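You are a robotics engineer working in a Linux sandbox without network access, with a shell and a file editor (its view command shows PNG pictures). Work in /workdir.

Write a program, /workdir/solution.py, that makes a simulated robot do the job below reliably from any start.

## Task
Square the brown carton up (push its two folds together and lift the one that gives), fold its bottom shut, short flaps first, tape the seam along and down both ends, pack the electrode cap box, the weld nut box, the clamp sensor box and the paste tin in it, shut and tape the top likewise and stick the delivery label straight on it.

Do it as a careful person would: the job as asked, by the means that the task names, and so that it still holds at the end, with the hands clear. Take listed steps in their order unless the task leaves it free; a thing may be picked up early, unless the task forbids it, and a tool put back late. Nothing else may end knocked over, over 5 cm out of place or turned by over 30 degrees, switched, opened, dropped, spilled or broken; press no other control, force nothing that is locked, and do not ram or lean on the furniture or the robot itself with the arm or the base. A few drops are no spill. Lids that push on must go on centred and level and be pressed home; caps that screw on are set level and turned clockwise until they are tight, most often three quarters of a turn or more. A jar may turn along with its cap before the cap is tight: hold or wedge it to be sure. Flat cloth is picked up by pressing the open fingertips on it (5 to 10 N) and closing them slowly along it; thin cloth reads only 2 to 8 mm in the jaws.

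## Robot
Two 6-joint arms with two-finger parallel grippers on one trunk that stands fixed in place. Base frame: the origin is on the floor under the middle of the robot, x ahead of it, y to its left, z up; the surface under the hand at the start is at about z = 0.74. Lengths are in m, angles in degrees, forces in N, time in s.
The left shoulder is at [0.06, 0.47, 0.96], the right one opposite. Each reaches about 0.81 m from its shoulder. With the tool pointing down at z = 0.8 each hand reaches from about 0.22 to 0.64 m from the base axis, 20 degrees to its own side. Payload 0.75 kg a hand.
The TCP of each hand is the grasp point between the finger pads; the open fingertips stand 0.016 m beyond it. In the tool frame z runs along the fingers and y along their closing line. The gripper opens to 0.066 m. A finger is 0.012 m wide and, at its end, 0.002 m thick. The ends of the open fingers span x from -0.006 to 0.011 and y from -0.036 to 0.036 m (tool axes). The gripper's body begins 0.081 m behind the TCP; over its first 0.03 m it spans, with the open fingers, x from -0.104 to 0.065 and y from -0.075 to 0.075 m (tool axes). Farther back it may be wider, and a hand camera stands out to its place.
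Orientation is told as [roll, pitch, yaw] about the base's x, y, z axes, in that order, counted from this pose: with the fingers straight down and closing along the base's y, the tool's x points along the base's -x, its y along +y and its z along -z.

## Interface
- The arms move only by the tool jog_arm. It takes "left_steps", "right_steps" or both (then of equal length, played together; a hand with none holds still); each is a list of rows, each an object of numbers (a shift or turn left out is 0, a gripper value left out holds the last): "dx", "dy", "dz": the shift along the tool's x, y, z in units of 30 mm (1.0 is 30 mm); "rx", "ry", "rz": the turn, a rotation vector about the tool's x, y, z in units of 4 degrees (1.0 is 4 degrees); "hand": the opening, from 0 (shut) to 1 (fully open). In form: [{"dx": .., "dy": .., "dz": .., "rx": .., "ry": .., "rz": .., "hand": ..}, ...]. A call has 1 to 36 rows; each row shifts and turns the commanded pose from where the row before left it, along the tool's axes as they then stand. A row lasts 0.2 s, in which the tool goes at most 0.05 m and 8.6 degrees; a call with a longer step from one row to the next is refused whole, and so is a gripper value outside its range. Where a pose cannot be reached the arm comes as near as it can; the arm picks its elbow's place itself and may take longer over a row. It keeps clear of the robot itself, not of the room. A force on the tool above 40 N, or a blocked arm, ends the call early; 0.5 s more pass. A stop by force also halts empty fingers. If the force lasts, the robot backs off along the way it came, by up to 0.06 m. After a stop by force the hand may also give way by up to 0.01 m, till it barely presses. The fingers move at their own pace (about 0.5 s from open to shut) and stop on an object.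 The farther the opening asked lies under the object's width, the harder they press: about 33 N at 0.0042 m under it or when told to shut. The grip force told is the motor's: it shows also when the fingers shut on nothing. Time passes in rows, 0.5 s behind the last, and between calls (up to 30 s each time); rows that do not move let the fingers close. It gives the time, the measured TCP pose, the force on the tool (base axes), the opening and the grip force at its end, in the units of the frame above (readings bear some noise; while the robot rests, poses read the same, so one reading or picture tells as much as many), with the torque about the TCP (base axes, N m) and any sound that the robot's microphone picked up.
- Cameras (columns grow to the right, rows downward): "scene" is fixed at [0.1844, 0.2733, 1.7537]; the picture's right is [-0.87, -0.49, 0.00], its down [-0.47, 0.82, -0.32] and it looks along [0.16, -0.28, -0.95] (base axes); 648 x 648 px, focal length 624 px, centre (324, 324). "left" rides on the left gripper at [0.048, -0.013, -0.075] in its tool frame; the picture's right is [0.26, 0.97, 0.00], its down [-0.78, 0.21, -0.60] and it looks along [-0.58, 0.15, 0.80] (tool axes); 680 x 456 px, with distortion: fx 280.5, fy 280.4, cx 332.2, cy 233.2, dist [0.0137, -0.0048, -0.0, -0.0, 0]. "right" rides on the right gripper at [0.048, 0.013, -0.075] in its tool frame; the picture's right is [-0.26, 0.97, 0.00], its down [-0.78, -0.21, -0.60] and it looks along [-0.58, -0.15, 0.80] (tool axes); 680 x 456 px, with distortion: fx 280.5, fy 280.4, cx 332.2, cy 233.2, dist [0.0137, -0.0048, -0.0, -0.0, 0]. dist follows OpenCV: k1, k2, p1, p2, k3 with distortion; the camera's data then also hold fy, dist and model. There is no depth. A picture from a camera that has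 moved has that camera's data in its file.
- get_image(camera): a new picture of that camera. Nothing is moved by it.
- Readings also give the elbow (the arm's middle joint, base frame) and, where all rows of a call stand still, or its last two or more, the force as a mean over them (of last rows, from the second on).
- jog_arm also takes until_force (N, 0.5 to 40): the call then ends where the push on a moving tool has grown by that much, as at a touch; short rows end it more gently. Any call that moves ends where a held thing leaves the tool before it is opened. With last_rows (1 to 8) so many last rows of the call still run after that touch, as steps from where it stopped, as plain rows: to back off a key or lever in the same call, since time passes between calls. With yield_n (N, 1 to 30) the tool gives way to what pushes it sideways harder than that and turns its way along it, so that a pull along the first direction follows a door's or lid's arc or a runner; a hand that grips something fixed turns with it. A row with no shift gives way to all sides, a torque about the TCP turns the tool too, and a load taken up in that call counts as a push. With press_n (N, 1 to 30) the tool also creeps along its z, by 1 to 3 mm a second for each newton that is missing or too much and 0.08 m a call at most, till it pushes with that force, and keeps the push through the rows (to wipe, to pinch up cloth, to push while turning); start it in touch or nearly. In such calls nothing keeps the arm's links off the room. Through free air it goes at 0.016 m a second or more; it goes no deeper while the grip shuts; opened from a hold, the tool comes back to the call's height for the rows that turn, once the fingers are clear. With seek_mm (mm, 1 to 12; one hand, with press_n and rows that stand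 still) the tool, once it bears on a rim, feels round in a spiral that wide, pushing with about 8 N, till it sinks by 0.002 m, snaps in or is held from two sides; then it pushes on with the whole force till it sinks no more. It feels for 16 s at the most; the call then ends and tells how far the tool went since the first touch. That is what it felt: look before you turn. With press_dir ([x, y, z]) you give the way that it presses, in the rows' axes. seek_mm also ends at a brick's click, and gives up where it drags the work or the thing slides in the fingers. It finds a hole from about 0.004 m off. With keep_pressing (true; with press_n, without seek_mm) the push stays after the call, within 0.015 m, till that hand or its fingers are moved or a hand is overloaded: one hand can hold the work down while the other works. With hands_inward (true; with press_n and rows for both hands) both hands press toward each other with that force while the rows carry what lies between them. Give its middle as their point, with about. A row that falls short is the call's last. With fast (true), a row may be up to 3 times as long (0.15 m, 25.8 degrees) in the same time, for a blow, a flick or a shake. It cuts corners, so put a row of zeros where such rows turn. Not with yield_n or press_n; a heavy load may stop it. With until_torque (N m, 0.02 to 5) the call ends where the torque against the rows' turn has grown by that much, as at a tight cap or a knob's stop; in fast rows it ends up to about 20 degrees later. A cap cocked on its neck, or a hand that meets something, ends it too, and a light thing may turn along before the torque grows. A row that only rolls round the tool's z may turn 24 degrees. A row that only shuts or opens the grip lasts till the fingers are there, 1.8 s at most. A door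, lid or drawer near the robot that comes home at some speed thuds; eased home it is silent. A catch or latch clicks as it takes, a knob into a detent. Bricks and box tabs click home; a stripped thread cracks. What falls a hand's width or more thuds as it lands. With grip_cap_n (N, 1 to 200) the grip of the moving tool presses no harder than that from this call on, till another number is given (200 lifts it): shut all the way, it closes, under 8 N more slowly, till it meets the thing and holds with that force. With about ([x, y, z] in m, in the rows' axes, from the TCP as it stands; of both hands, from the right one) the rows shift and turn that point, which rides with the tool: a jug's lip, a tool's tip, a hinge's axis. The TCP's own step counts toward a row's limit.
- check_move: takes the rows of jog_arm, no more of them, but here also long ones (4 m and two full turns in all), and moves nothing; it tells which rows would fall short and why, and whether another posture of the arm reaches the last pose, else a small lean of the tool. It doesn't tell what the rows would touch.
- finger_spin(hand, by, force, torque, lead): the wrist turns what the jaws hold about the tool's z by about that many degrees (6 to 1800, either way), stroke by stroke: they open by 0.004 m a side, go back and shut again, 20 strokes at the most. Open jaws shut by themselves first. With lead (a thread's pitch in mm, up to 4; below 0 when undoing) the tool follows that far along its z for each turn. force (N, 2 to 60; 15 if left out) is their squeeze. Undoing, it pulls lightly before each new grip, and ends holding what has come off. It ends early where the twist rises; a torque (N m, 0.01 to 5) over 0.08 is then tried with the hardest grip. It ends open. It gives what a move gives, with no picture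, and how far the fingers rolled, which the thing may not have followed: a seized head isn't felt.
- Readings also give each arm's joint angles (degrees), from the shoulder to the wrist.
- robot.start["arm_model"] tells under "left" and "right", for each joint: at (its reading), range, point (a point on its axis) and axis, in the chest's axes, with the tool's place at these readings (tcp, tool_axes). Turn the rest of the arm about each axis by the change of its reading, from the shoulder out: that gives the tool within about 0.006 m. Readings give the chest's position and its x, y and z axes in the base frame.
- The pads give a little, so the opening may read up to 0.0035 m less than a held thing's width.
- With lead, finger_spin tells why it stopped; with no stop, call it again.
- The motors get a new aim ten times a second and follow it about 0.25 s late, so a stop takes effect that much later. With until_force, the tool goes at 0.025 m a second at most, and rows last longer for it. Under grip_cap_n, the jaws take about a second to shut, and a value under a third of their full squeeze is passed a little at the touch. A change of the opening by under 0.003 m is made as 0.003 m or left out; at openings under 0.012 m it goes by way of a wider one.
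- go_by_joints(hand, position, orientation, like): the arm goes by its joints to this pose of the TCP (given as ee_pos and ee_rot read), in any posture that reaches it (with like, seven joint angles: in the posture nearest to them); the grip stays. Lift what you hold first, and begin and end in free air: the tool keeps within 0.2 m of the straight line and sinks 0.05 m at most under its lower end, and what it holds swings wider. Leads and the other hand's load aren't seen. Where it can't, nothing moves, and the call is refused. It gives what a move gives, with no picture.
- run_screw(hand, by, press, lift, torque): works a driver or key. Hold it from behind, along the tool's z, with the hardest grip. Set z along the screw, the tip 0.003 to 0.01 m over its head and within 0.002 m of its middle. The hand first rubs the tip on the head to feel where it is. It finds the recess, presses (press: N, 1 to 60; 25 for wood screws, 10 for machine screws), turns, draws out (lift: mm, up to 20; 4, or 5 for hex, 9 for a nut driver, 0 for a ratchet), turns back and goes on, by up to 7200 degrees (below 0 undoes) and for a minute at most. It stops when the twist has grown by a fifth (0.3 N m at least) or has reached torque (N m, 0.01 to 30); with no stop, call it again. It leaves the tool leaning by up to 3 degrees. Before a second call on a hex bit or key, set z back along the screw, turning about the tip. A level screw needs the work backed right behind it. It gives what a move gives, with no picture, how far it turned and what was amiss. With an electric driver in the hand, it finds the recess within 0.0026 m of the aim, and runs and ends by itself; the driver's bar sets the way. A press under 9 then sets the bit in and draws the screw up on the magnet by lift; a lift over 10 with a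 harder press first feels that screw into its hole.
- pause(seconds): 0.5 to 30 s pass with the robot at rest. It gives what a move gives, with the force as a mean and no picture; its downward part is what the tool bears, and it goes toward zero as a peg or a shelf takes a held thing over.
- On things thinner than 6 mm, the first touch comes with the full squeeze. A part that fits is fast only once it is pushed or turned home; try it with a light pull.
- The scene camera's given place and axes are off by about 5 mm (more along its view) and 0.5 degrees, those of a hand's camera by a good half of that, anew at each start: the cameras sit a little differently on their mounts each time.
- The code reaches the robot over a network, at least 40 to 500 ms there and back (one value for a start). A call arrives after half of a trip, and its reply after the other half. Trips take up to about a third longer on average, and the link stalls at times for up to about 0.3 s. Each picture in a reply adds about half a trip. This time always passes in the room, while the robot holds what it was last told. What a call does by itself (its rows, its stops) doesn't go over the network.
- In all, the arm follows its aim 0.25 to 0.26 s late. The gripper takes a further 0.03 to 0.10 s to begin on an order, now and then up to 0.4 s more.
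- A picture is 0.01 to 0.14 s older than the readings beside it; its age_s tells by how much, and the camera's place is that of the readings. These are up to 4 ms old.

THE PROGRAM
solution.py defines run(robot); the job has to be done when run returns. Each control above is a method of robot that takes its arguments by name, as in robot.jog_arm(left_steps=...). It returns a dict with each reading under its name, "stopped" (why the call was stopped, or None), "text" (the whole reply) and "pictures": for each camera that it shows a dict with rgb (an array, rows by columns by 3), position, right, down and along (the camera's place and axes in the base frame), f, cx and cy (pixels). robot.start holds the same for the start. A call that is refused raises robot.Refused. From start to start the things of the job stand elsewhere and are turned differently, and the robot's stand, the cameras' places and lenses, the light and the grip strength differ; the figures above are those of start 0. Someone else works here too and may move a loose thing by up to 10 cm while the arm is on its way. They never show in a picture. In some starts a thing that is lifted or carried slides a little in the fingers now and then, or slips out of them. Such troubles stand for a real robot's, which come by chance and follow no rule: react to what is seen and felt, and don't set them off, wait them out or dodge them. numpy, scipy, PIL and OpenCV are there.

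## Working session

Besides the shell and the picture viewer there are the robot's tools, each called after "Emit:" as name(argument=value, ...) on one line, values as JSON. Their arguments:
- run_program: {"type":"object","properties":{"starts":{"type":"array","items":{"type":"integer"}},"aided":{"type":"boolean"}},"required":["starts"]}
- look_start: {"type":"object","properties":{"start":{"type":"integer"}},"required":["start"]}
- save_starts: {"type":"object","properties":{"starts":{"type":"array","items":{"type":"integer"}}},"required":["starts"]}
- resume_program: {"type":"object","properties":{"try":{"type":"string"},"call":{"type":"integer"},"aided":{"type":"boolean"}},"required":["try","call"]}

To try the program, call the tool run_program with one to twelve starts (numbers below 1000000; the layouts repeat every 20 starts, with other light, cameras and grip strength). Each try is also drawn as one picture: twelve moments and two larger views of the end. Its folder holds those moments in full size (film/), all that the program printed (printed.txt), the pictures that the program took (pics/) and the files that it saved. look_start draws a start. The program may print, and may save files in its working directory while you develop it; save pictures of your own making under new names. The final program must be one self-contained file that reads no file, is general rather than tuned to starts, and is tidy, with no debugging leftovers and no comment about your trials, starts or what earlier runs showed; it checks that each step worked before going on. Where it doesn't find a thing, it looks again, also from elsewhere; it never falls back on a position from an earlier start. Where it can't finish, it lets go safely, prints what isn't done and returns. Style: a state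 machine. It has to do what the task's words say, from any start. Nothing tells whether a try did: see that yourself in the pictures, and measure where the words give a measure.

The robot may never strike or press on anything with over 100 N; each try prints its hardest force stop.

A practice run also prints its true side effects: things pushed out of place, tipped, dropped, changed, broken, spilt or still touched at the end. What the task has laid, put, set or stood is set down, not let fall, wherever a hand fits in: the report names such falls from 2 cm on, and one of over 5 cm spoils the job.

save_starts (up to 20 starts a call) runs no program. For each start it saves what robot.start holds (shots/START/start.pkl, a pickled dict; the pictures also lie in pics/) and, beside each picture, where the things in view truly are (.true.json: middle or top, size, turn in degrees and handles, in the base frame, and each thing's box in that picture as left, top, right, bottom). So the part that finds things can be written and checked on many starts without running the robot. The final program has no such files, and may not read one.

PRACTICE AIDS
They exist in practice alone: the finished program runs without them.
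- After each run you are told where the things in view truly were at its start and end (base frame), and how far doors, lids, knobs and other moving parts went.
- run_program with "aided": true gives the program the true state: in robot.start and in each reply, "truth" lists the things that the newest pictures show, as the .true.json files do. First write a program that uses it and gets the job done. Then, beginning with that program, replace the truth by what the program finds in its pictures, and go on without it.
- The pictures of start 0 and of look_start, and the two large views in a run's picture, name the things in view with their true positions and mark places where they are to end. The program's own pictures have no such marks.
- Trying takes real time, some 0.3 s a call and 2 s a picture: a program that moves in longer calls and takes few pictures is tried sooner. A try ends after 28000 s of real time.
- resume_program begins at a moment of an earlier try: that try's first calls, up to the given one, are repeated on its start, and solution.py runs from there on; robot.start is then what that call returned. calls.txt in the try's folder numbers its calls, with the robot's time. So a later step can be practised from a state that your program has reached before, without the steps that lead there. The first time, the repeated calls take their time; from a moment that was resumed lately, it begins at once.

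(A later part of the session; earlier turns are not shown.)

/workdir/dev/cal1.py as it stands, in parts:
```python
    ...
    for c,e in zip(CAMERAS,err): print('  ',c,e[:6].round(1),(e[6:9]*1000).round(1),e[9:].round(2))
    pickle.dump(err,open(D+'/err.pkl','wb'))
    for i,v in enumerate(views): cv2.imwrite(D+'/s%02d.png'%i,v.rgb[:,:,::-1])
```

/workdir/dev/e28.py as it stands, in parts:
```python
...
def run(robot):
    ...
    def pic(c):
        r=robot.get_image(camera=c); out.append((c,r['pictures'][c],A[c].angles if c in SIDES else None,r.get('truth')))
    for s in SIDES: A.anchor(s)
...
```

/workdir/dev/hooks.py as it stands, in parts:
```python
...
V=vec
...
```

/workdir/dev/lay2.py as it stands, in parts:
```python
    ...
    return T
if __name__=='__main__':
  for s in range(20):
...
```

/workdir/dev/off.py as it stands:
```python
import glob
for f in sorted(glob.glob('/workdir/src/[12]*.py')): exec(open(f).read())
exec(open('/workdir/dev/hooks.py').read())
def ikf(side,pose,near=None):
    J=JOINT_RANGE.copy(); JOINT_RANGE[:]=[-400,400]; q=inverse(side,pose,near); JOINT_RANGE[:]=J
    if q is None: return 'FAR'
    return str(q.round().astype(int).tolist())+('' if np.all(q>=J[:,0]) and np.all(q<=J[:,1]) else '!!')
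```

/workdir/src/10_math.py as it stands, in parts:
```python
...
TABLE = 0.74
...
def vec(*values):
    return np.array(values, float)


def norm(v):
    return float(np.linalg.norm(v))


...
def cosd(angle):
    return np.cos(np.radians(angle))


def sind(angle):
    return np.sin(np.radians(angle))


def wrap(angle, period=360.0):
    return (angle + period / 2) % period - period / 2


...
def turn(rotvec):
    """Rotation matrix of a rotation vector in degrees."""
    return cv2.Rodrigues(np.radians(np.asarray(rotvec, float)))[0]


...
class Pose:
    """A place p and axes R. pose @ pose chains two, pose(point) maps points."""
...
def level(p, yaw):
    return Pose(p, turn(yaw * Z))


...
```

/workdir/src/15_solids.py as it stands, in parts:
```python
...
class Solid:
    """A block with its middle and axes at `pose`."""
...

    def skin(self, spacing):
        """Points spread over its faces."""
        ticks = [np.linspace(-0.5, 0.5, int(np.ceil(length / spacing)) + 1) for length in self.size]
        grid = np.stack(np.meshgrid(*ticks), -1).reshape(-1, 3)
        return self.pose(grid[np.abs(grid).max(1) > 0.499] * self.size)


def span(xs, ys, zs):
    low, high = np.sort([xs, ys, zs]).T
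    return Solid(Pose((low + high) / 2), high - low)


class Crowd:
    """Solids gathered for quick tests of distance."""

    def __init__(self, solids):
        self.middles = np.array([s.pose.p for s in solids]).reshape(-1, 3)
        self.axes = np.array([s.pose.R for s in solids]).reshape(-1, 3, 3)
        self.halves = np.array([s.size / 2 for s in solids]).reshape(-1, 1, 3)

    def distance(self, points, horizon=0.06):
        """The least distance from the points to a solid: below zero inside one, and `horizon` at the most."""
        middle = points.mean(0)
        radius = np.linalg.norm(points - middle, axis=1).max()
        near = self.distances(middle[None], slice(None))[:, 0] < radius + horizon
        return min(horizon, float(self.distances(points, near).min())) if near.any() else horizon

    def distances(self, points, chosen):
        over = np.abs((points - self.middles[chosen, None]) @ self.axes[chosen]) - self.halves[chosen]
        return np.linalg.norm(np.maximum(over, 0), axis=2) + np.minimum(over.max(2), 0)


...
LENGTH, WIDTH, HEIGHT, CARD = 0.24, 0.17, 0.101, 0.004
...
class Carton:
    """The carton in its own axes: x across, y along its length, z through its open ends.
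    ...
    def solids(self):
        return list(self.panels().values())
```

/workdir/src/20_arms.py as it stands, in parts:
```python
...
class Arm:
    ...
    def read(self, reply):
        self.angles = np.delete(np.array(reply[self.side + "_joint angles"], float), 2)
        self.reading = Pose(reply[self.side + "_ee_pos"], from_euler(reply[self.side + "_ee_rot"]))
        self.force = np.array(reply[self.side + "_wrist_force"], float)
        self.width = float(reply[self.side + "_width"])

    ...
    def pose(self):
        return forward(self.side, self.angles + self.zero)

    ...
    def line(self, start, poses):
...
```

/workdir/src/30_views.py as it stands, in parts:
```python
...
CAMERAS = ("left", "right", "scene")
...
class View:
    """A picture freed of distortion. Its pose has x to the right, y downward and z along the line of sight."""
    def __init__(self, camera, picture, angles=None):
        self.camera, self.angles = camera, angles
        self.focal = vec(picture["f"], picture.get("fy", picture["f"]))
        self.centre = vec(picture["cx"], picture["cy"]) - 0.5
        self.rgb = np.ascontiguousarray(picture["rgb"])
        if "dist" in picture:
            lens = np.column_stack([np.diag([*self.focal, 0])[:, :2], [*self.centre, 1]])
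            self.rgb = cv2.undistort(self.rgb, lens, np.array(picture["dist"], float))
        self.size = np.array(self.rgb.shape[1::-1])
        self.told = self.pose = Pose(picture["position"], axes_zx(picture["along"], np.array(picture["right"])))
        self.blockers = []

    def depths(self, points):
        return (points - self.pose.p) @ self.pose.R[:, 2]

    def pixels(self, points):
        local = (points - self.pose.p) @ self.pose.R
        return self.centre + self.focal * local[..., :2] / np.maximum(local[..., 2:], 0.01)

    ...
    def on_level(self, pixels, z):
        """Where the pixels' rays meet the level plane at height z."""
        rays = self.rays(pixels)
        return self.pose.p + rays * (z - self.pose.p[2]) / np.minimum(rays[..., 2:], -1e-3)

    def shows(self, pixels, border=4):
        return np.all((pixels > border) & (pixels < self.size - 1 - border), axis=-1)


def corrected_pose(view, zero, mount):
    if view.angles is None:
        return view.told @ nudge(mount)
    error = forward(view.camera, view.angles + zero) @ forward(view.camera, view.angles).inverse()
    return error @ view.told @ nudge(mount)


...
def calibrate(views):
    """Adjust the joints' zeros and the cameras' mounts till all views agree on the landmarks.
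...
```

View /workdir/v/a.png

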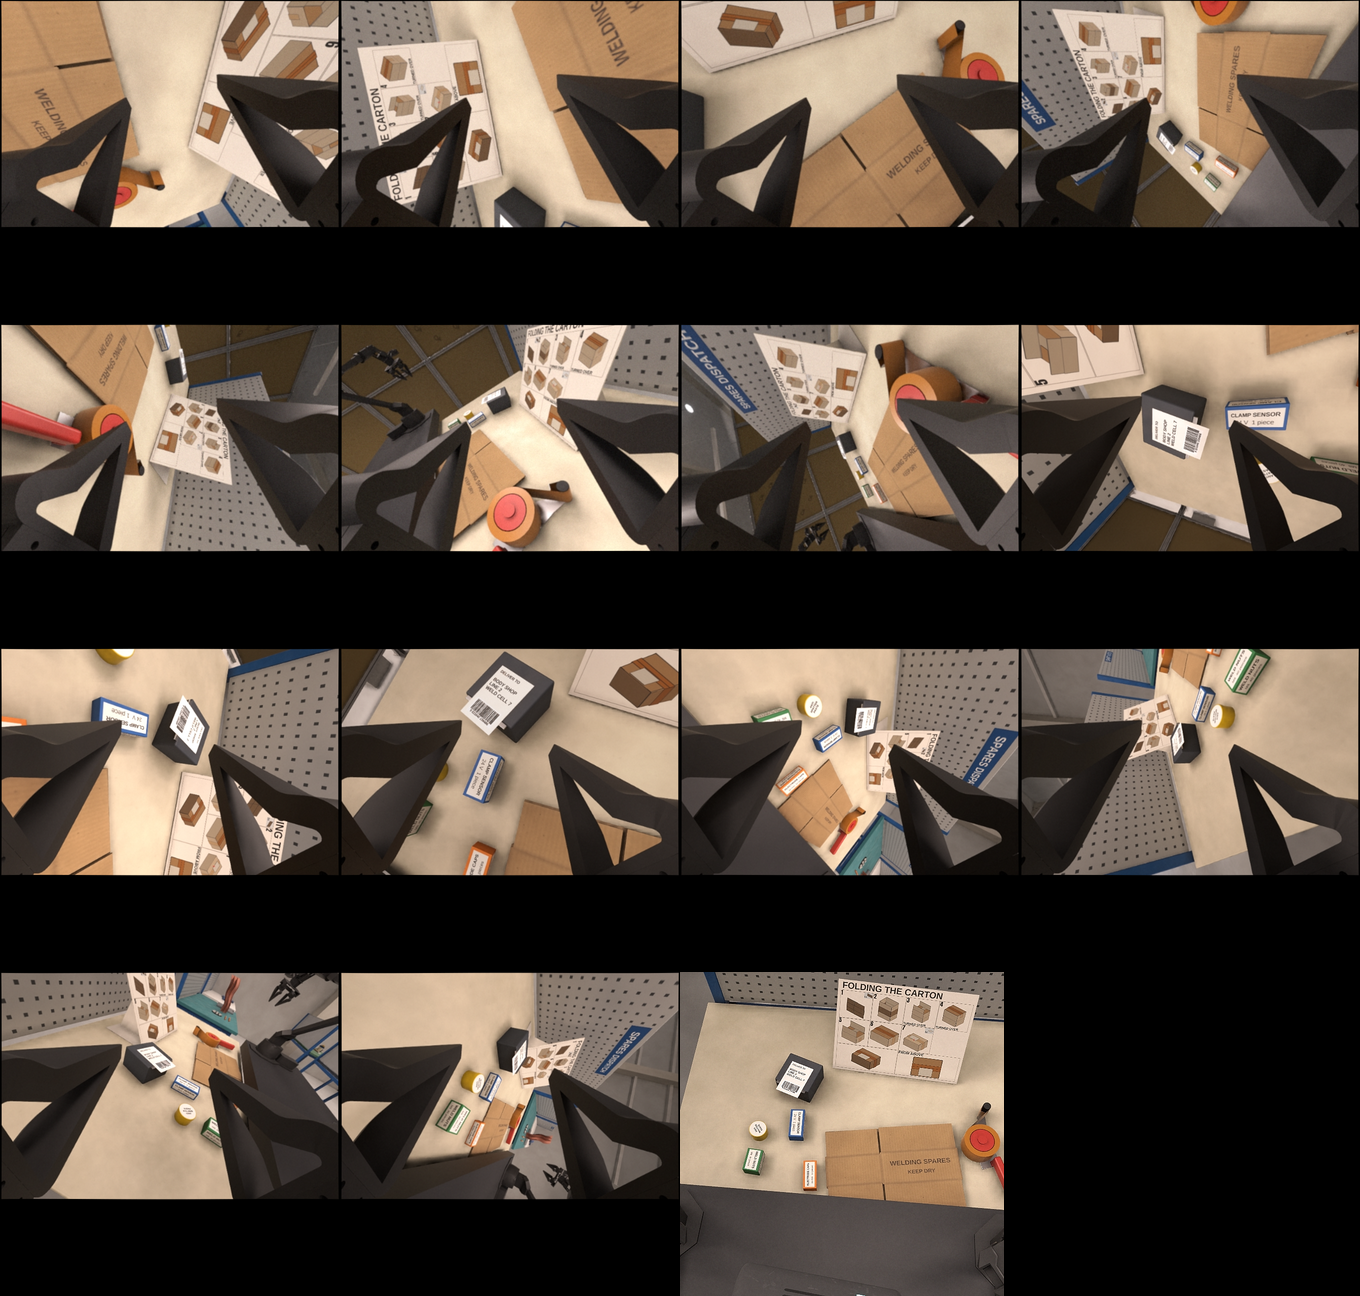

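```bash
cd /workdir; cat > dev/crop.py <<'EOF'
exec(open('/workdir/dev/off.py').read()); exec(open('/workdir/src/30_views.py').read())
rows=[]
for D in ('runs/058_start7','runs/058_start5','runs/058_start12','runs/058_start17'):
    S=pickle.load(open(D+'/survey.pkl','rb')); v=View(*S[-1][:3]); T={t['name']:t for s in S for t in s[3]}
    row=[]
    for k,r in (('electrode cap box',.06),('weld nut box',.06),('clamp sensor box',.06),('paste tin',.06),('delivery label',.11),('red tape gun',.17)):
        c=np.array(T[k]['centre']) if k in T else V(.44,-.6,.77); px=v.pixels(c); h=r*v.focal[0]/v.depths(c); s=110/h
        row.append(cv2.warpAffine(v.rgb,np.array([[s,0,110-s*px[0]],[0,s,110-s*px[1]]]),(220,220),flags=cv2.INTER_CUBIC))
    rows.append(np.hstack(row))
    if 'red tape gun' in T: print(T['red tape gun'])
    if 'leaflet' in T: print(T['leaflet'])
    print(set(T))
cv2.imwrite('v/a.png',np.vstack(rows)[:,:,::-1])
EOF
python3 dev/crop.py | cut -c1-420
```

```text
{'name': 'red tape gun', 'centre': [0.374, -0.566, 0.769], 'size': [0.307, 0.125, 0.058], 'yaw': 10.0, 'tilt': 0, 'foot_top_z': [0.74, 0.798], 'handles': [[0.285, -0.599, 0.769]]}
{'name': 'leaflet', 'centre': [0.669, -0.27, 0.873], 'size': [0.42, 0.193, 0.265], 'yaw': -90.0, 'tilt': 0, 'foot_top_z': [0.74, 1.005]}
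{'weld nut box', 'brown carton left wall', 'clamp sensor box', 'brown carton left top flap', 'brown carton right wall', 'brown carton front top flap', 'brown carton', 'delivery label', 'brown carton right top flap', 'brown carton right bottom flap', 'electrode cap box', 'brown carton inside', 'leaflet', 'brown carton back wall', 'red tape gun', 'label feeder', 'brown carton back bottom flap', 'paste tin', 'brown cart
{'name': 'red tape gun', 'centre': [0.424, -0.616, 0.769], 'size': [0.307, 0.125, 0.058], 'yaw': 10.0, 'tilt': 0, 'foot_top_z': [0.74, 0.798], 'handles': [[0.335, -0.649, 0.769]]}
{'name': 'leaflet', 'centre': [0.719, -0.32, 0.873], 'size': [0.42, 0.193, 0.265], 'yaw': -90.0, 'tilt': 0, 'foot_top_z': [0.74, 1.005]}
{'weld nut box', 'brown carton left wall', 'clamp sensor box', 'brown carton left top flap', 'brown carton right wall', 'brown carton front top flap', 'brown carton', 'delivery label', 'brown carton right top flap', 'brown carton right bottom flap', 'electrode cap box', 'brown carton inside', 'leaflet', 'brown carton back wall', 'red tape gun', 'label feeder', 'brown carton back bottom flap', 'paste tin', 'brown cart
{'name': 'red tape gun', 'centre': [0.495, -0.648, 0.769], 'size': [0.307, 0.125, 0.058], 'yaw': -8.0, 'tilt': 0, 'foot_top_z': [0.74, 0.798], 'handles': [[0.4, -0.652, 0.769]]}
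{'name': 'leaflet', 'centre': [0.711, -0.312, 0.873], 'size': [0.42, 0.193, 0.265], 'yaw': -97.0, 'tilt': 0, 'foot_top_z': [0.74, 1.005]}
{'weld nut box', 'brown carton left wall', 'clamp sensor box', 'brown carton left top flap', 'brown carton right wall', 'brown carton front top flap', 'brown carton', 'delivery label', 'brown carton right top flap', 'brown carton right bottom flap', 'electrode cap box', 'brown carton inside', 'leaflet', 'brown carton back wall', 'red tape gun', 'label feeder', 'brown carton back bottom flap', 'paste tin', 'brown cart
{'name': 'red tape gun', 'centre': [0.37, -0.437, 0.769], 'size': [0.307, 0.125, 0.058], 'yaw': 20.0, 'tilt': 0, 'foot_top_z': [0.74, 0.798], 'handles': [[0.288, -0.485, 0.769]]}
{'name': 'leaflet', 'centre': [0.733, -0.15, 0.873], 'size': [0.42, 0.193, 0.265], 'yaw': -94.0, 'tilt': 0, 'foot_top_z': [0.74, 1.005]}
{'weld nut box', 'brown carton left wall', 'clamp sensor box', 'brown carton left top flap', 'brown carton right wall', 'brown carton front top flap', 'brown carton', 'delivery label', 'brown carton right top flap', 'brown carton right bottom flap', 'electrode cap box', 'brown carton inside', 'brown carton back wall', 'leaflet', 'red tape gun', 'label feeder', 'brown carton back bottom flap', 'paste tin', 'brown cart
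```

View /workdir/v/a.png

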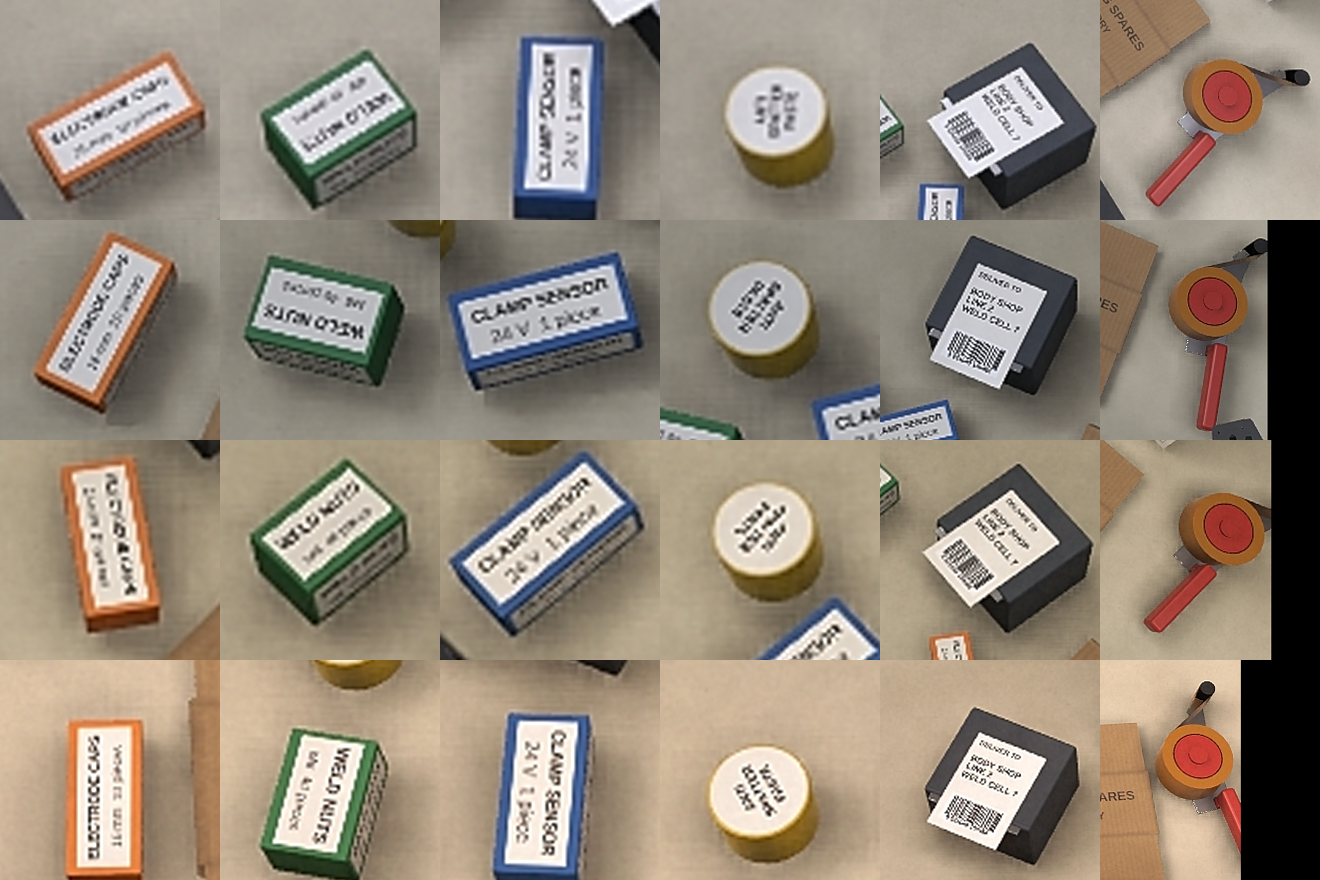

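```bash
cd /workdir; cat > dev/col.py <<'EOF'
exec(open('/workdir/dev/off.py').read()); exec(open('/workdir/src/30_views.py').read())
import matplotlib
EOF
python3 -c "import matplotlib" 2>&1 | tail -1; cat > dev/col.py <<'EOF'
exec(open('/workdir/dev/off.py').read()); exec(open('/workdir/src/30_views.py').read())
def table_colour(v):
    g=np.stack(np.meshgrid(np.linspace(.2,.62,30),np.linspace(-.7,.55,70),[TABLE]),-1).reshape(-1,3); px=v.pixels(g); px=px[v.shows(px)&(v.depths(g)>0.05)].round().astype(int)
    c=cv2.blur(v.rgb,(3,3))[px[:,1],px[:,0]].astype(float)+2; L=np.log(c); f=np.c_[L[:,0]-L[:,1],L[:,2]-L[:,1],L[:,1]]
    ok=(c[:,1]>0.55*np.percentile(c[:,1],90))&(f[:,0]-f[:,1]<0.5)
    return np.median(f[ok],0)
tiles=[]
for s in range(20):
    st=pickle.load(open('shots/%d/start.pkl'%s,'rb')); row=[]
    for cam in ('scene','left'):
        v=View(cam,st['pictures'][cam]); t=table_colour(v); row.append(t.round(2))
        L=np.log(cv2.blur(v.rgb,(3,3))+2.0); f=np.dstack([L[...,0]-L[...,1],L[...,2]-L[...,1],L[...,1]])-t
        f=f[f[...,2]>-1.6]
        H=np.histogram2d(f[:,1],f[:,0],bins=160,range=[[-1.6,1.0],[-1.0,1.6]])[0]; tiles.append(H)
    print(s,*row)
out=[]
for k in (0,1):
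    H=sum(tiles[k::2]); im=cv2.applyColorMap(np.clip(np.log1p(H)*28,0,255).astype(np.uint8),cv2.COLORMAP_JET); im=cv2.resize(im,(650,650),interpolation=0)
    for a in np.arange(-1.0,1.61,0.2): x=int((a+1)*250); cv2.line(im,(x,0),(x,650),(90,90,90)); cv2.putText(im,'%.1f'%a,(x,645),0,0.35,(255,255,255))
    for b in np.arange(-1.6,1.01,0.2): y=int((b+1.6)*250); cv2.line(im,(0,y),(650,y),(90,90,90)); cv2.putText(im,'%.1f'%b,(0,y),0,0.35,(255,255,255))
    out.append(im)
cv2.imwrite('v/a.png',np.hstack(out))
EOF
python3 dev/col.py
```

```text
ModuleNotFoundError: No module named 'matplotlib'
0 [ 0.08 -0.19  5.06] [ 0.1  -0.21  5.13]
1 [-0.04 -0.09  5.07] [ 0.09 -0.15  5.06]
2 [ 0.09 -0.23  5.12] [ 0.01 -0.13  5.26]
3 [ 0.04 -0.12  5.14] [ 0.05 -0.11  5.15]
4 [ 0.04 -0.12  4.95] [ 0.02 -0.13  5.05]
5 [ 0.03 -0.08  4.93] [ 0.08 -0.12  4.97]
6 [ 0.1  -0.17  5.  ] [ 0.07 -0.17  5.08]
7 [ 0.04 -0.07  5.03] [ 0.06 -0.09  5.02]
8 [ 0.15 -0.19  5.05] [ 0.1  -0.17  5.14]
9 [ 0.14 -0.18  5.11] [ 0.14 -0.18  5.1 ]
10 [ 0.08 -0.16  5.04] [ 0.06 -0.17  5.07]
11 [ 0.08 -0.15  5.23] [ 0.06 -0.14  5.19]
12 [ 0.08 -0.17  5.02] [ 0.04 -0.15  4.77]
13 [ 0.09 -0.18  5.03] [ 0.08 -0.19  5.02]
14 [ 0.07 -0.16  5.29] [ 0.1  -0.19  5.13]
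15 [ 0.   -0.13  5.02] [ 0.09 -0.18  4.99]
16 [ 0.08 -0.16  4.93] [ 0.06 -0.14  4.93]
17 [ 0.12 -0.16  5.21] [ 0.14 -0.17  5.25]
18 [ 0.04 -0.13  5.06] [ 0.03 -0.14  5.17]
19 [ 0.09 -0.14  5.03] [ 0.05 -0.12  5.14]
```

View /workdir/v/a.png

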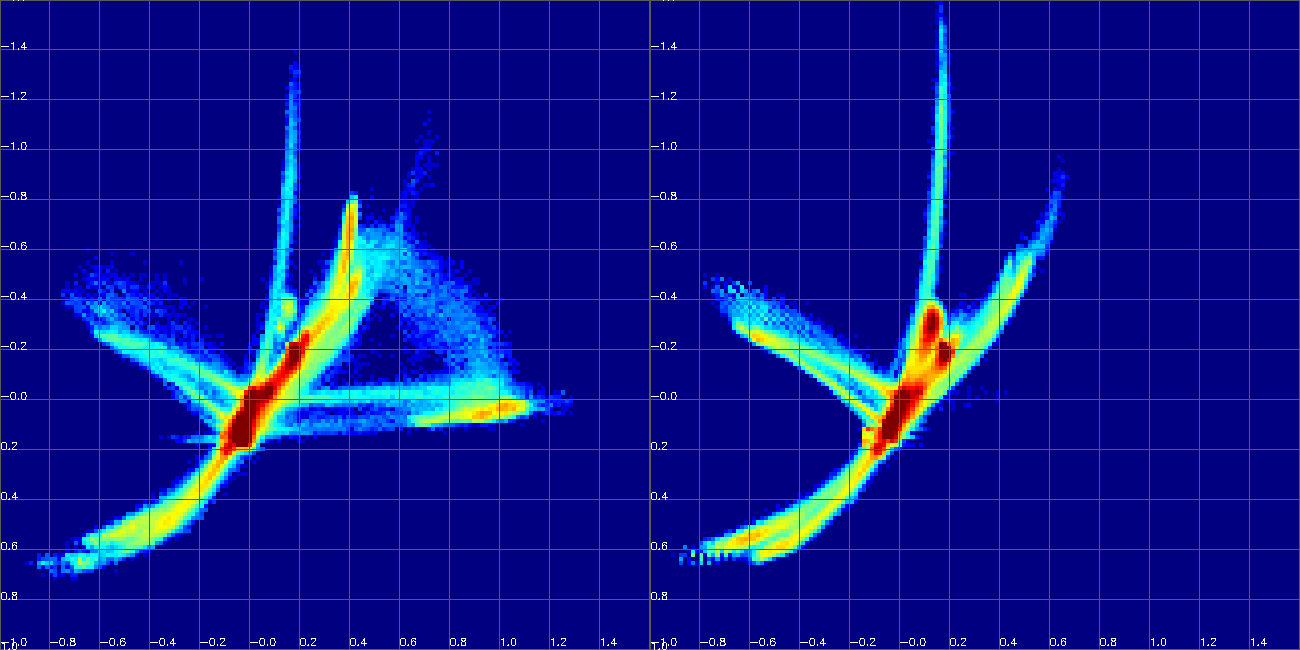

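```bash
cd /workdir; cat > src/40_fit.py <<'EOF'


# ---------------------------------------------------------------- fitting shapes to pictures

HUES = {"card": vec(0.18, -0.19), "orange": vec(0.52, -0.56), "green": vec(-0.55, -0.25), "blue": vec(-0.5, 0.52),
        "yellow": vec(0.15, -0.9), "red": vec(0.85, 0.05), "tape": vec(0.4, -0.7)}


def tones(view):
    """Logarithms of red over green, blue over green and green for each pixel."""
    red, green, blue = cv2.split(np.log(cv2.GaussianBlur(view.rgb.astype(np.float32), (0, 0), 0.7) + 2))
    return np.dstack([red - green, blue - green, green])


def table_tone(views):
    """The tone in which a camera shows the bare table."""
    places = np.mgrid[0.2:0.62:0.015, -0.7:0.55:0.015, TABLE:TABLE + 1].reshape(3, -1).T
    seen = []
    for view in views:
        pixels = view.pixels(places)
        columns, rows = pixels[view.shows(pixels) & (view.depths(places) > 0.05)].round().astype(int).T
        seen.append(tones(view)[rows, columns])
    seen = np.vstack(seen)
    seen = seen[seen[:, 2] > np.percentile(seen[:, 2], 90) - 0.5]
    tone = np.median(seen, 0)
    for radius in (0.12, 0.06, 0.04):
        tone = np.median(seen[np.linalg.norm(seen[:, :2] - tone[:2], axis=1) < radius], 0)
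    return tone


def likeness(view, colour):
    """For each pixel: 1 where it may show a thing of that colour, -1 where it does not, 0 where that is hidden."""
    if colour in view.maps:
        return view.maps[colour]
    tone = tones(view) - view.table.astype(np.float32)
    chroma, light = tone[..., :2], tone[..., 2]
    grey = np.clip(chroma[..., 1] / 0.05 - 0.8, 0, 1) * (np.linalg.norm(chroma, axis=2) < 0.3)

    def of_hue(name, least=0.5):
        hue = HUES[name]
        along, across = chroma @ hue / (hue @ hue), np.abs(chroma @ vec(-hue[1], hue[0])) / (hue @ hue)
        return np.clip((along - least) / 0.3, -1, np.clip((0.2 + 0.25 * along - across) / 0.06, -1, 1)), along

    if colour == "white":
        like = np.clip(np.minimum(light, 0.3) / 0.28 + np.minimum(chroma[..., 1], 0.16) / 0.14 - 1, -1, 1)
    else:
        if colour == "card":
            like, along = of_hue("card")
            like = np.where(along > 2.6, 0, like)
        elif colour == "gun":
            like = np.maximum(of_hue("red")[0], of_hue("tape")[0])
            like = np.where((chroma[..., 0] > 0.4) & (chroma[..., 1] < 0.1), 1, like)
        else:
            like = np.maximum(of_hue(colour, 0.6 if colour == "orange" else 0.45)[0], 1.5 * grey - 1)
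            like = cv2.morphologyEx(like.astype(np.float32), cv2.MORPH_CLOSE, np.ones((3, 3)))
        like = np.where((light < -0.55) & (grey > 0.3) | (light < -2.0), 0, like)
    view.maps[colour] = like.astype(np.float32)
    return view.maps[colour]


def sample(image, pixels):
    pixels = pixels.astype(np.float32)
    return cv2.remap(image, pixels[..., 0], pixels[..., 1], cv2.INTER_LINEAR)


def silhouette(pieces, size):
    """A mask of the convex hulls of some sets of pixels."""
    mask = np.zeros(size[::-1], np.uint8)
    for pixels in pieces:
        cv2.fillConvexPoly(mask, cv2.convexHull(np.round(16 * np.clip(pixels, -1e4, 1e4)).astype(np.int32)), 1, shift=4)
    return mask


def search(view, colour, shape, around, radius, yaws, cell=0.003):
    """The best match of a level shape within `radius` of a place: (x, y, yaw) and its merit, 1 at the most."""
    base = np.vstack(shape(vec(*around[:2], 0)))
    height = base[:, 2].mean()

    def footprint(points):
        return (view.on_level(view.pixels(points), height)[:, :2] - around[:2]) / cell

    half = int(1.1 * np.linalg.norm(footprint(base), axis=1).max()) + 7
    steps = np.arange(-half - int(radius / cell), half + int(radius / cell) + 1) * cell
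    ground = np.stack([*np.meshgrid(around[0] + steps, around[1] + steps), np.full((len(steps),) * 2, height)], -1)
    like = sample(likeness(view, colour), view.pixels(ground)) * (view.depths(ground) > 0.03)
    best = (None, -np.inf)
    for yaw in yaws:
        inside = silhouette([footprint(piece) + half for piece in shape(vec(*around[:2], yaw))], (2 * half + 1,) * 2)
        ring = cv2.dilate(inside, np.ones((9, 9))) - inside
        template = (0.6 * inside / inside.sum() - 0.4 * ring / ring.sum()).astype(np.float32)
        _, merit, _, (column, row) = cv2.minMaxLoc(cv2.matchTemplate(like.astype(np.float32), template, cv2.TM_CCORR))
        if merit > best[1]:
            best = (vec(*ground[row + half, column + half, :2], yaw), merit)
    return best


def outline(view, pieces):
    """Points on the outline of some convex pieces, as mixtures of their corners, and the outward normals there."""
    first = np.cumsum([0] + [len(piece) for piece in pieces])
    ahead = [i for i, piece in enumerate(pieces) if view.depths(piece).min() > 0.02]
    corners = view.pixels(np.vstack(pieces))
    mixtures, normals = [np.zeros((0, first[-1]))], [np.zeros((0, 2))]
    for i in ahead:
        hull = first[i] + cv2.convexHull(corners[first[i]:first[i + 1]].astype(np.float32), returnPoints=False).ravel()
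        for a, b in zip(hull, np.roll(hull, -1)):
            edge = corners[b] - corners[a]
            count = min(int(norm(edge) / 4 + 0.6), 60)
            mixture = np.zeros((count, first[-1]))
            mixture[:, b] = (np.arange(count) + 0.5) / max(count, 1)
            mixture[:, a] = 1 - mixture[:, b]
            mixtures.append(mixture)
            normals.append(np.tile(vec(edge[1], -edge[0]) / max(norm(edge), 1e-9), (count, 1)))
    mixtures, normals = np.vstack(mixtures), np.vstack(normals)
    pixels = view.pixels(mixtures @ np.vstack(pieces))
    mixtures, normals, pixels = (part[view.shows(pixels, 8)] for part in (mixtures, normals, pixels))
    if len(pixels):
        mask = silhouette([corners[first[i]:first[i + 1]] for i in ahead], view.size)
        free = ~sample(mask, pixels[:, None] + normals[:, None] * vec(2, 4, 6)[:, None]).any(1)
        mixtures, normals = mixtures[free], normals[free]
    return mixtures, normals


def edge_offsets(like, pixels, normals, reach):
    """How far along each normal the nearest strong step from 1 to -1 lies, and whether there is one."""
    steps = np.arange(-np.ceil(reach.max()) - 4, np.ceil(reach.max()) + 4.1, 0.5)
    profiles = sample(like, pixels[:, None] + normals[:, None] * steps[:, None])
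    kernel = np.r_[np.ones(5), 0, -np.ones(5)] / 5
    drops = cv2.filter2D(profiles, -1, kernel[None].astype(np.float32))
    peaks = (drops >= np.roll(drops, 1, 1)) & (drops >= np.roll(drops, -1, 1)) & (drops > 1.1)
    peaks &= np.abs(steps) <= reach[:, None]
    best = np.argmax(peaks * (drops + 1 - np.abs(steps) / reach[:, None]), 1)
    near = np.maximum(drops - 0.8 * drops[np.arange(len(best)), best, None], 0) * (np.abs(steps - steps[best, None]) < 2)
    return (near * steps).sum(1) / np.maximum(near.sum(1), 1e-9), peaks.any(1)


def fit(views, colour, shape, guess, spread, reach=0.015):
    """Adjust a shape's values till its outline lies on the edges in the views.

    `shape(values)` gives convex pieces as arrays of corners; `spread` tells how far each value may be off.
    Gives the values, the share of the unhidden outline that agrees, and the length of that share.
    """
    guess, spread = np.array(guess, float), np.array(spread, float)
    change = np.zeros(len(guess))
    for limit in np.geomspace(reach, 0.003, 6):
        values = guess + spread * change
        pieces = shape(values)
        corners = np.vstack(pieces)
        moved = [np.vstack(shape(values + 0.01 * step)) for step in np.diag(spread)]
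        slopes, misses, agreed, judged = [np.zeros((0, len(guess)))], [np.zeros(0)], 0.0, 1e-9
        for view in views:
            mixtures, normals = outline(view, pieces)
            if not len(normals):
                continue
            like = likeness(view, colour)
            pixels = view.pixels(mixtures @ corners)
            scale = view.depths(mixtures @ corners) / view.focal[0]
            offsets, found = edge_offsets(like, pixels, normals, np.maximum(limit / scale, 2))
            slope = [((view.pixels(mixtures @ other_corners) - pixels) * normals).sum(1) for other_corners in moved]
            slopes.append((100 * np.array(slope) * scale).T[found])
            misses.append((offsets * scale)[found])
            sides = sample(like, pixels[:, None] + normals[:, None] * vec(-3, 3)[:, None])
            agreed += 4 * scale[found].sum()
            judged += 4 * scale[found | (np.abs(sides).min(1) > 0.3)].sum()
        slopes, misses, step = np.vstack(slopes), np.concatenate(misses), np.zeros(len(guess))
        for _ in range(6):
            weights = 1 / (0.002 ** 2 + (limit / 4) ** 2) / (1 + ((misses - slopes @ step) / (limit / 3)) ** 2)
            step = np.linalg.solve(slopes.T * weights @ slopes + np.eye(len(guess)), slopes.T * weights @ misses - change)
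        change += step
    return guess + spread * change, agreed / judged, agreed
EOF
python3 - <<'EOF'
s=open('/workdir/src/30_views.py').read()
s=s.replace("        self.blockers = []\n","        self.table, self.maps = None, {}\n")
open('/workdir/src/30_views.py','w').write(s)
s=open('/workdir/src/15_solids.py').read()
s=s.replace('''    def skin(self, spacing):''','''    def corners(self):
        return self.pose(np.array([(x, y, z) for x in (-0.5, 0.5) for y in (-0.5, 0.5) for z in (-0.5, 0.5)]) * self.size)

    def skin(self, spacing):''')
s=s.replace('''class Crowd:''','''def drum(middle, radius, height):
    """Points round both ends of an upright cylinder."""
    return np.array([(radius * cosd(a), radius * sind(a), z * height) for a in range(0, 360, 15) for z in (-0.5, 0.5)]) + middle


class Crowd:''')
s+='''
    def pieces(self):
        return [panel.corners() for panel in self.solids()]


def lying(values, spread):
    """The carton with the middle of its front wall on the table at (x, y, yaw), its bottom toward the robot."""
    middle = Pose((0, -WIDTH / 2 * cosd(spread), CARD + WIDTH / 2 * sind(spread)), turn(-90 * Y))
    return Carton(level((*values[:2], TABLE), values[2]) @ middle, spread)
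'''
open('/workdir/src/15_solids.py','w').write(s)
EOF
cat > dev/det1.py <<'EOF'
exec(open('/workdir/dev/off.py').read())
for f in ('30_views','40_fit'): exec(open('/workdir/src/%s.py'%f).read())
import sys,time
def load(D):
    S=pickle.load(open(D+'/survey.pkl','rb')); views=[View(c,p,q) for c,p,q,_ in S]; err=pickle.load(open(D+'/err.pkl','rb'))
    for c,e in zip(CAMERAS,err):
        own=[v for v in views if v.camera==c]; t=table_tone(own)
        for v in own: v.pose=corrected_pose(v,e[:6],e[6:]); v.table=t
    return views,{t['name']:t for s in S for t in s[3]}
def draw(v,pieces,im,col=(0,255,0)):
    m,n=outline(v,pieces)
    for p in v.pixels(m@np.vstack(pieces)): cv2.circle(im,tuple((p*16).round().astype(int)),8,col,-1,cv2.LINE_AA,4)
def box(size): return lambda v:[Solid(level((*v[:2],TABLE+size[2]/2),v[2]),size).corners()]
GUN=[span((-0.06,0.06),(-0.011,0.011),(-0.016,0.016)).corners(),drum((0.127,0.028,0),0.054,0.05)]
TH={'electrode cap box':('orange',box((.088,.04,.028)),range(0,180,10)),'weld nut box':('green',box((.07,.048,.038)),range(0,180,10)),'clamp sensor box':('blue',box((.095,.045,.034)),range(0,180,10)),
 'paste tin':('yellow',lambda v:[drum((*v[:2],TABLE+.0185),.028,.037)],[0]),'delivery label':('white',lambda v:[Solid(level((*v[:2],.815),v[2]),(.076,.114,0)).corners()],range(0,180,10)),
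 'red tape gun':('gun',lambda v:[level((*v[:2],.769),v[2])(p) for p in GUN],range(-60,61,10)),'brown carton':('card',lambda v:lying(v,2).pieces(),range(-40,41,5))}
if __name__=='__main__':
  for D in sys.argv[1:]:
    views,T=load(D); sc=views[-1]; ims=[v.rgb.copy() for v in views]; print(D,[table_tone([v]).round(2).tolist() for v in views[:4]])
    for k,(col,shape,yaws) in TH.items():
        t0=time.time(); g,m=search(sc,col,shape,V(.42,-.1),0.65,yaws,0.004); g,m=search(sc,col,shape,g,0.05,yaws)
        tr=np.r_[(T[k].get('handles') or [T[k]['centre']])[0][:2],T[k]['yaw']+(90 if k=='brown carton' else 0)]; out='%-18s m%.2f'%(k,m)
        for nm,vs in (('S',[sc]),('R',views[:7]),('L',views[7:14])):
            r,a,n=fit(vs,col,shape,g,(.01,.01,8)); out+=' | %s %5.1f %5.1f %5.1f a%.2f n%.2f'%(nm,*((r-tr)[:2]*1000),wrap(r[2]-tr[2],180)*(len(yaws)>1),a,n)
            if nm=='S':
                for v,im in zip(views,ims): draw(v,shape(r),im)
        print(out,'%.1fs'%(time.time()-t0))
    for i,im in enumerate(ims): cv2.imwrite(D+'/o%02d.png'%i,im[:,:,::-1])
EOF
python3 dev/det1.py runs/058_start{7,5,12,17}
```

```text
runs/058_start7 [[0.019999999552965164, -0.05999999865889549, 5.070000171661377], [0.019999999552965164, -0.05999999865889549, 5.079999923706055], [0.019999999552965164, -0.05999999865889549, 5.039999961853027], [0.019999999552965164, -0.05999999865889549, 4.96999979019165]]
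electrode cap box  m0.40 | S 154.9  15.1  57.8 a0.50 n0.12 | R 147.8   3.8  57.1 a0.23 n0.23 | L 149.6  -2.1  56.1 a0.47 n0.60 0.3s
weld nut box       m0.43 | S  -1.3   0.1   0.5 a0.55 n0.13 | R  -4.3 -13.8   2.6 a0.34 n0.26 | L  -3.0   1.2   0.2 a0.51 n0.80 0.3s
clamp sensor box   m0.67 | S  -3.5   2.6   1.5 a1.00 n0.31 | R  -3.3   1.1  -0.1 a0.81 n1.18 | L  -3.2   1.6   0.9 a0.77 n1.17 0.3s
paste tin          m0.47 | S   1.8  -1.1  -0.0 a0.70 n0.14 | R  -5.3   0.7  -0.0 a0.78 n0.51 | L  -5.1   3.8  -0.0 a0.66 n0.58 0.3s
delivery label     m0.58 | S  -2.9   0.6  -0.1 a0.98 n0.35 | R  -3.9   0.3   0.3 a0.87 n1.35 | L  -3.0   0.7  -0.3 a0.91 n2.00 0.3s
red tape gun       m0.79 | S  -2.0   2.2  -0.5 a0.86 n0.50 | R  -1.6  -0.4   0.2 a0.62 n0.40 | L  -0.5  11.0   5.6 a0.69 n1.25 0.3s
brown carton       m0.94 | S  -2.8   0.2   0.0 a0.96 n1.89 | R  -5.0   0.6   0.0 a0.88 n5.44 | L  -4.9  -2.6   0.2 a0.65 n2.46 0.7s
runs/058_start5 [[0.05999999865889549, -0.10000000149011612, 5.199999809265137], [0.05999999865889549, -0.10000000149011612, 5.190000057220459], [0.05999999865889549, -0.10000000149011612, 5.230000019073486], [0.05000000074505806, -0.10000000149011612, 5.170000076293945]]
electrode cap box  m0.49 | S   1.8  -1.0   2.1 a0.97 n0.22 | R  -0.1  -1.7  -1.3 a0.27 n0.28 | L   0.6  -9.9  -0.8 a0.19 n0.10 0.3s
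weld nut box       m0.56 | S   2.4  -2.0   0.1 a0.70 n0.16 | R   3.1   4.3  -3.4 a0.53 n0.41 | L   3.7  -3.0   0.3 a0.74 n1.14 0.3s
clamp sensor box   m0.64 | S   4.0  -3.1  -1.8 a0.86 n0.21 | R   2.9  -1.6  -0.7 a0.66 n0.95 | L   2.6  -2.9   0.2 a0.87 n1.51 0.3s
paste tin          m0.48 | S   6.4  -6.4   0.0 a0.65 n0.11 | R  -1.5  -5.3   0.0 a0.48 n0.37 | L   4.6  -7.2   0.0 a0.62 n0.91 0.3s
delivery label     m0.65 | S   1.3  -4.4  -0.5 a1.00 n0.37 | R   1.9  -4.4  -0.5 a0.94 n1.75 | L   2.5  -5.2  -0.6 a0.93 n1.85 0.3s
red tape gun       m0.76 | S  -3.6  -0.9  -1.1 a0.88 n0.48 | R  -2.6  -5.3   1.4 a0.73 n0.49 | L  -0.8  21.5  -9.9 a0.78 n1.42 0.3s
brown carton       m0.94 | S  -1.1  -3.3  -0.5 a0.95 n1.79 | R  -2.3  -2.2  -0.6 a0.88 n6.09 | L  -2.4  -2.0  -0.4 a0.71 n2.79 0.7s
runs/058_start12 [[0.25, -0.3499999940395355, 4.480000019073486], [0.05999999865889549, -0.1599999964237213, 4.929999828338623], [0.05999999865889549, -0.1599999964237213, 4.980000019073486], [0.05000000074505806, -0.15000000596046448, 4.940000057220459]]
electrode cap box  m0.51 | S  -2.5   4.1  -0.6 a0.77 n0.08 | R  -3.3   2.8  -1.0 a0.64 n0.77 | L  -6.8   2.0  -0.6 a0.47 n0.58 0.3s
weld nut box       m0.50 | S  -3.3   5.1   0.4 a0.64 n0.16 | R  -0.3   0.3   3.9 a0.33 n0.31 | L  -5.3   7.0   0.1 a0.57 n0.94 0.3s
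clamp sensor box   m0.63 | S  -6.4   6.5   0.3 a0.83 n0.24 | R  -6.5   9.0  -2.7 a0.74 n0.42 | L  -8.6   2.7   0.9 a0.70 n0.65 0.2s
paste tin          m0.49 | S  -1.9   2.2  -0.0 a0.78 n0.15 | R  -8.7   6.8  -0.0 a0.68 n0.46 | L  -9.0   6.1  -0.0 a0.76 n0.85 0.3s
delivery label     m0.63 | S  -3.1   4.2   0.8 a1.00 n0.37 | R  -2.0   3.9   0.6 a0.88 n1.68 | L  -2.0   3.1   0.6 a0.91 n1.88 0.3s
red tape gun       m0.78 | S   3.0   0.7  -0.4 a0.97 n0.53 | R   4.0   1.2  -2.8 a0.87 n0.95 | L   0.5 -12.9  -0.0 a0.96 n2.36 0.2s
brown carton       m0.93 | S  -3.0   2.3   0.6 a1.00 n2.01 | R  -2.5   3.3   0.5 a0.90 n7.15 | L  -5.4  -1.1   0.6 a0.88 n4.75 0.7s
runs/058_start17 [[0.10999999940395355, -0.15000000596046448, 5.380000114440918], [0.10000000149011612, -0.15000000596046448, 5.380000114440918], [0.10000000149011612, -0.15000000596046448, 5.260000228881836], [0.10999999940395355, -0.15000000596046448, 5.269999980926514]]
electrode cap box  m0.54 | S   7.3   0.0   0.2 a1.00 n0.24 | R   9.2  -9.3   1.1 a0.11 n0.09 | L   3.9  -0.1  -2.6 a0.41 n0.34 0.3s
weld nut box       m0.56 | S   9.2  -1.7  -0.4 a0.69 n0.16 | R   6.4 -12.9   3.0 a0.20 n0.14 | L   6.4  -2.6   0.0 a0.38 n0.37 0.2s
clamp sensor box   m0.72 | S   7.6   0.2   0.1 a1.00 n0.30 | R   9.5   3.9   1.9 a0.56 n0.58 | L   6.4   0.6   0.3 a0.67 n1.14 0.3s
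paste tin          m0.52 | S   4.0   0.7  -0.0 a0.59 n0.10 | R  12.4  -3.1  -0.0 a0.52 n0.31 | L   9.2   0.3  -0.0 a0.70 n0.67 0.3s
delivery label     m0.64 | S   6.6  -1.6  -0.0 a1.00 n0.35 | R   8.2   0.6   1.1 a0.86 n0.88 | L   7.8  -0.6   0.1 a0.94 n2.06 0.2s
red tape gun       m0.64 | S   7.2  -0.7  -0.0 a0.86 n0.29 | R   4.3   1.7  -1.0 a0.36 n0.62 | L   6.6  -4.6  -3.3 a0.90 n1.78 0.3s
brown carton       m0.74 | S   4.0   0.8  -0.0 a0.90 n1.12 | R   4.2  -0.1  -0.0 a0.76 n5.14 | L   4.2  -4.1   0.2 a0.78 n3.46 0.7s
```

```bash
cd /workdir; cat > dev/cal2.py <<'EOF'
exec(open('/workdir/dev/det1.py').read().split("if __name__")[0])
for s in (7,5):
    D='runs/006_start%d'%s; views=[]
    for cam in ('right','left','scene'):
        for f in sorted(glob.glob(D+'/%s*.pkl'%cam))[::2]:
            p,r,_=pickle.load(open(f,'rb')); views.append(View(cam,p,None if cam=='scene' else np.delete(np.array(r[cam+'_joint angles'],float),2)))
    err,sure=calibrate(views); print(sure)
    for c,e in zip(CAMERAS,err): print('  ',c,e[:6].round(1),(e[6:9]*1000).round(1),e[9:].round(2))
    _,T=load('runs/058_start%d'%s)
    for c,e in zip(CAMERAS,err):
        own=[v for v in views if v.camera==c]; t=table_tone(own)
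        for v in own: v.pose=corrected_pose(v,e[:6],e[6:]); v.table=t
    for k in ('clamp sensor box','delivery label','brown carton'):
        col,shape,_=TH[k]; tr=np.r_[T[k]['centre'][:2],T[k]['yaw']+(90 if k=='brown carton' else 0)]
        sh=lambda v:[p+v[3]*Z for p in shape(v)]
        r,a,n=fit(views,col,sh,np.r_[tr,0],(.01,.01,8,.01)); print(k,((r-np.r_[tr,0])*(1000,1000,1,1000)).round(1),a,n)
for s in (7,5,12,17):
    views,T=load('runs/058_start%d'%s)
    for k in ('clamp sensor box','delivery label','brown carton'):
        col,shape,_=TH[k]; tr=np.r_[T[k]['centre'][:2],T[k]['yaw']+(90 if k=='brown carton' else 0)]
        sh=lambda v:[p+v[3]*Z for p in shape(v)]
        r,a,n=fit(views,col,sh,np.r_[tr,0],(.01,.01,8,.01)); print(s,k,((r-np.r_[tr,0])*(1000,1000,1,1000)).round(1),round(a,2))
EOF
python3 dev/cal2.py
```

```text
[211 153 173 268 115 218 204 182 104  69  70 205 139 128 127 120 172 154 199  35  74 162 182 130 128 282 232  57 213 134 168]
   left [-0.3  0.   0.1  0.7  0.7 -0.2] [4.4 2.2 3.1] [-0.27  0.09  0.02]
   right [-1.  -0.2  0.4  2.9  0.4 -3.6] [-1.   0.2 -1.4] [-0.34 -0.26 -0.22]
   scene [0. 0. 0. 0. 0. 0.] [-4.6 -5.8 -2.7] [ 0.16 -0.14 -0.38]
clamp sensor box [-3.8  1.2  0.4  1.3] 0.7735433180288609 4.927495046058145
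delivery label [-3.9  1.2  0.  -0.1] 0.7609741188262524 6.476670243115423
brown carton [-4.5  1.5 -0.  -2.1] 0.912487019530407 24.11284322539886
[250 191 165 266 107 262 241 150 161  69  76 207 119 147 151 147 170 159 193  30  47 129 159 146 150 256 179  79 161 131 105]
   left [-1.3 -0.6 -0.   5.1  0.1 -1.2] [ 2.8  1.6 -2.8] [ 0.1  -0.1  -0.08]
   right [-0.5 -0.4  0.1  0.4  1.5 -1.9] [-4.6 -2.5 -4.8] [ 0.02 -0.17 -0.1 ]
   scene [0. 0. 0. 0. 0. 0.] [-2.5  4.3  4.2] [-0.05  0.22  0.26]
clamp sensor box [-1.  -3.2 -0.4  6.2] 0.798400407444554 5.1780976999248995
delivery label [-1.6 -3.8 -0.4  5.1] 0.8357875018929646 7.104799990626431
brown carton [-1.3 -1.1 -0.5 -0.8] 0.8677063943107193 25.52792721711188
7 clamp sensor box [-3.4  1.2  0.2  0.8] 0.83
7 delivery label [-2.9  0.7 -0.2 -0.4] 0.9
7 brown carton [-3.6  2.4 -0.1 -3.3] 0.86
5 clamp sensor box [ 2.2 -3.1 -0.4  2.5] 0.76
5 delivery label [ 1.3 -4.9 -0.6  1.2] 0.93
5 brown carton [-0.9 -2.  -0.7 -2.2] 0.87
12 clamp sensor box [-6.8  5.3 -0.9  3. ] 0.74
12 delivery label [-4.   3.1  0.7  2.4] 0.9
12 brown carton [-2.7  2.8  0.5  0.3] 0.9
17 clamp sensor box [ 5.5 -1.   0.4  3.8] 0.73
17 delivery label [ 5.4 -1.8  0.   2.6] 0.93
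17 brown carton [ 4.1  0.3  0.  -0.4] 0.77
```

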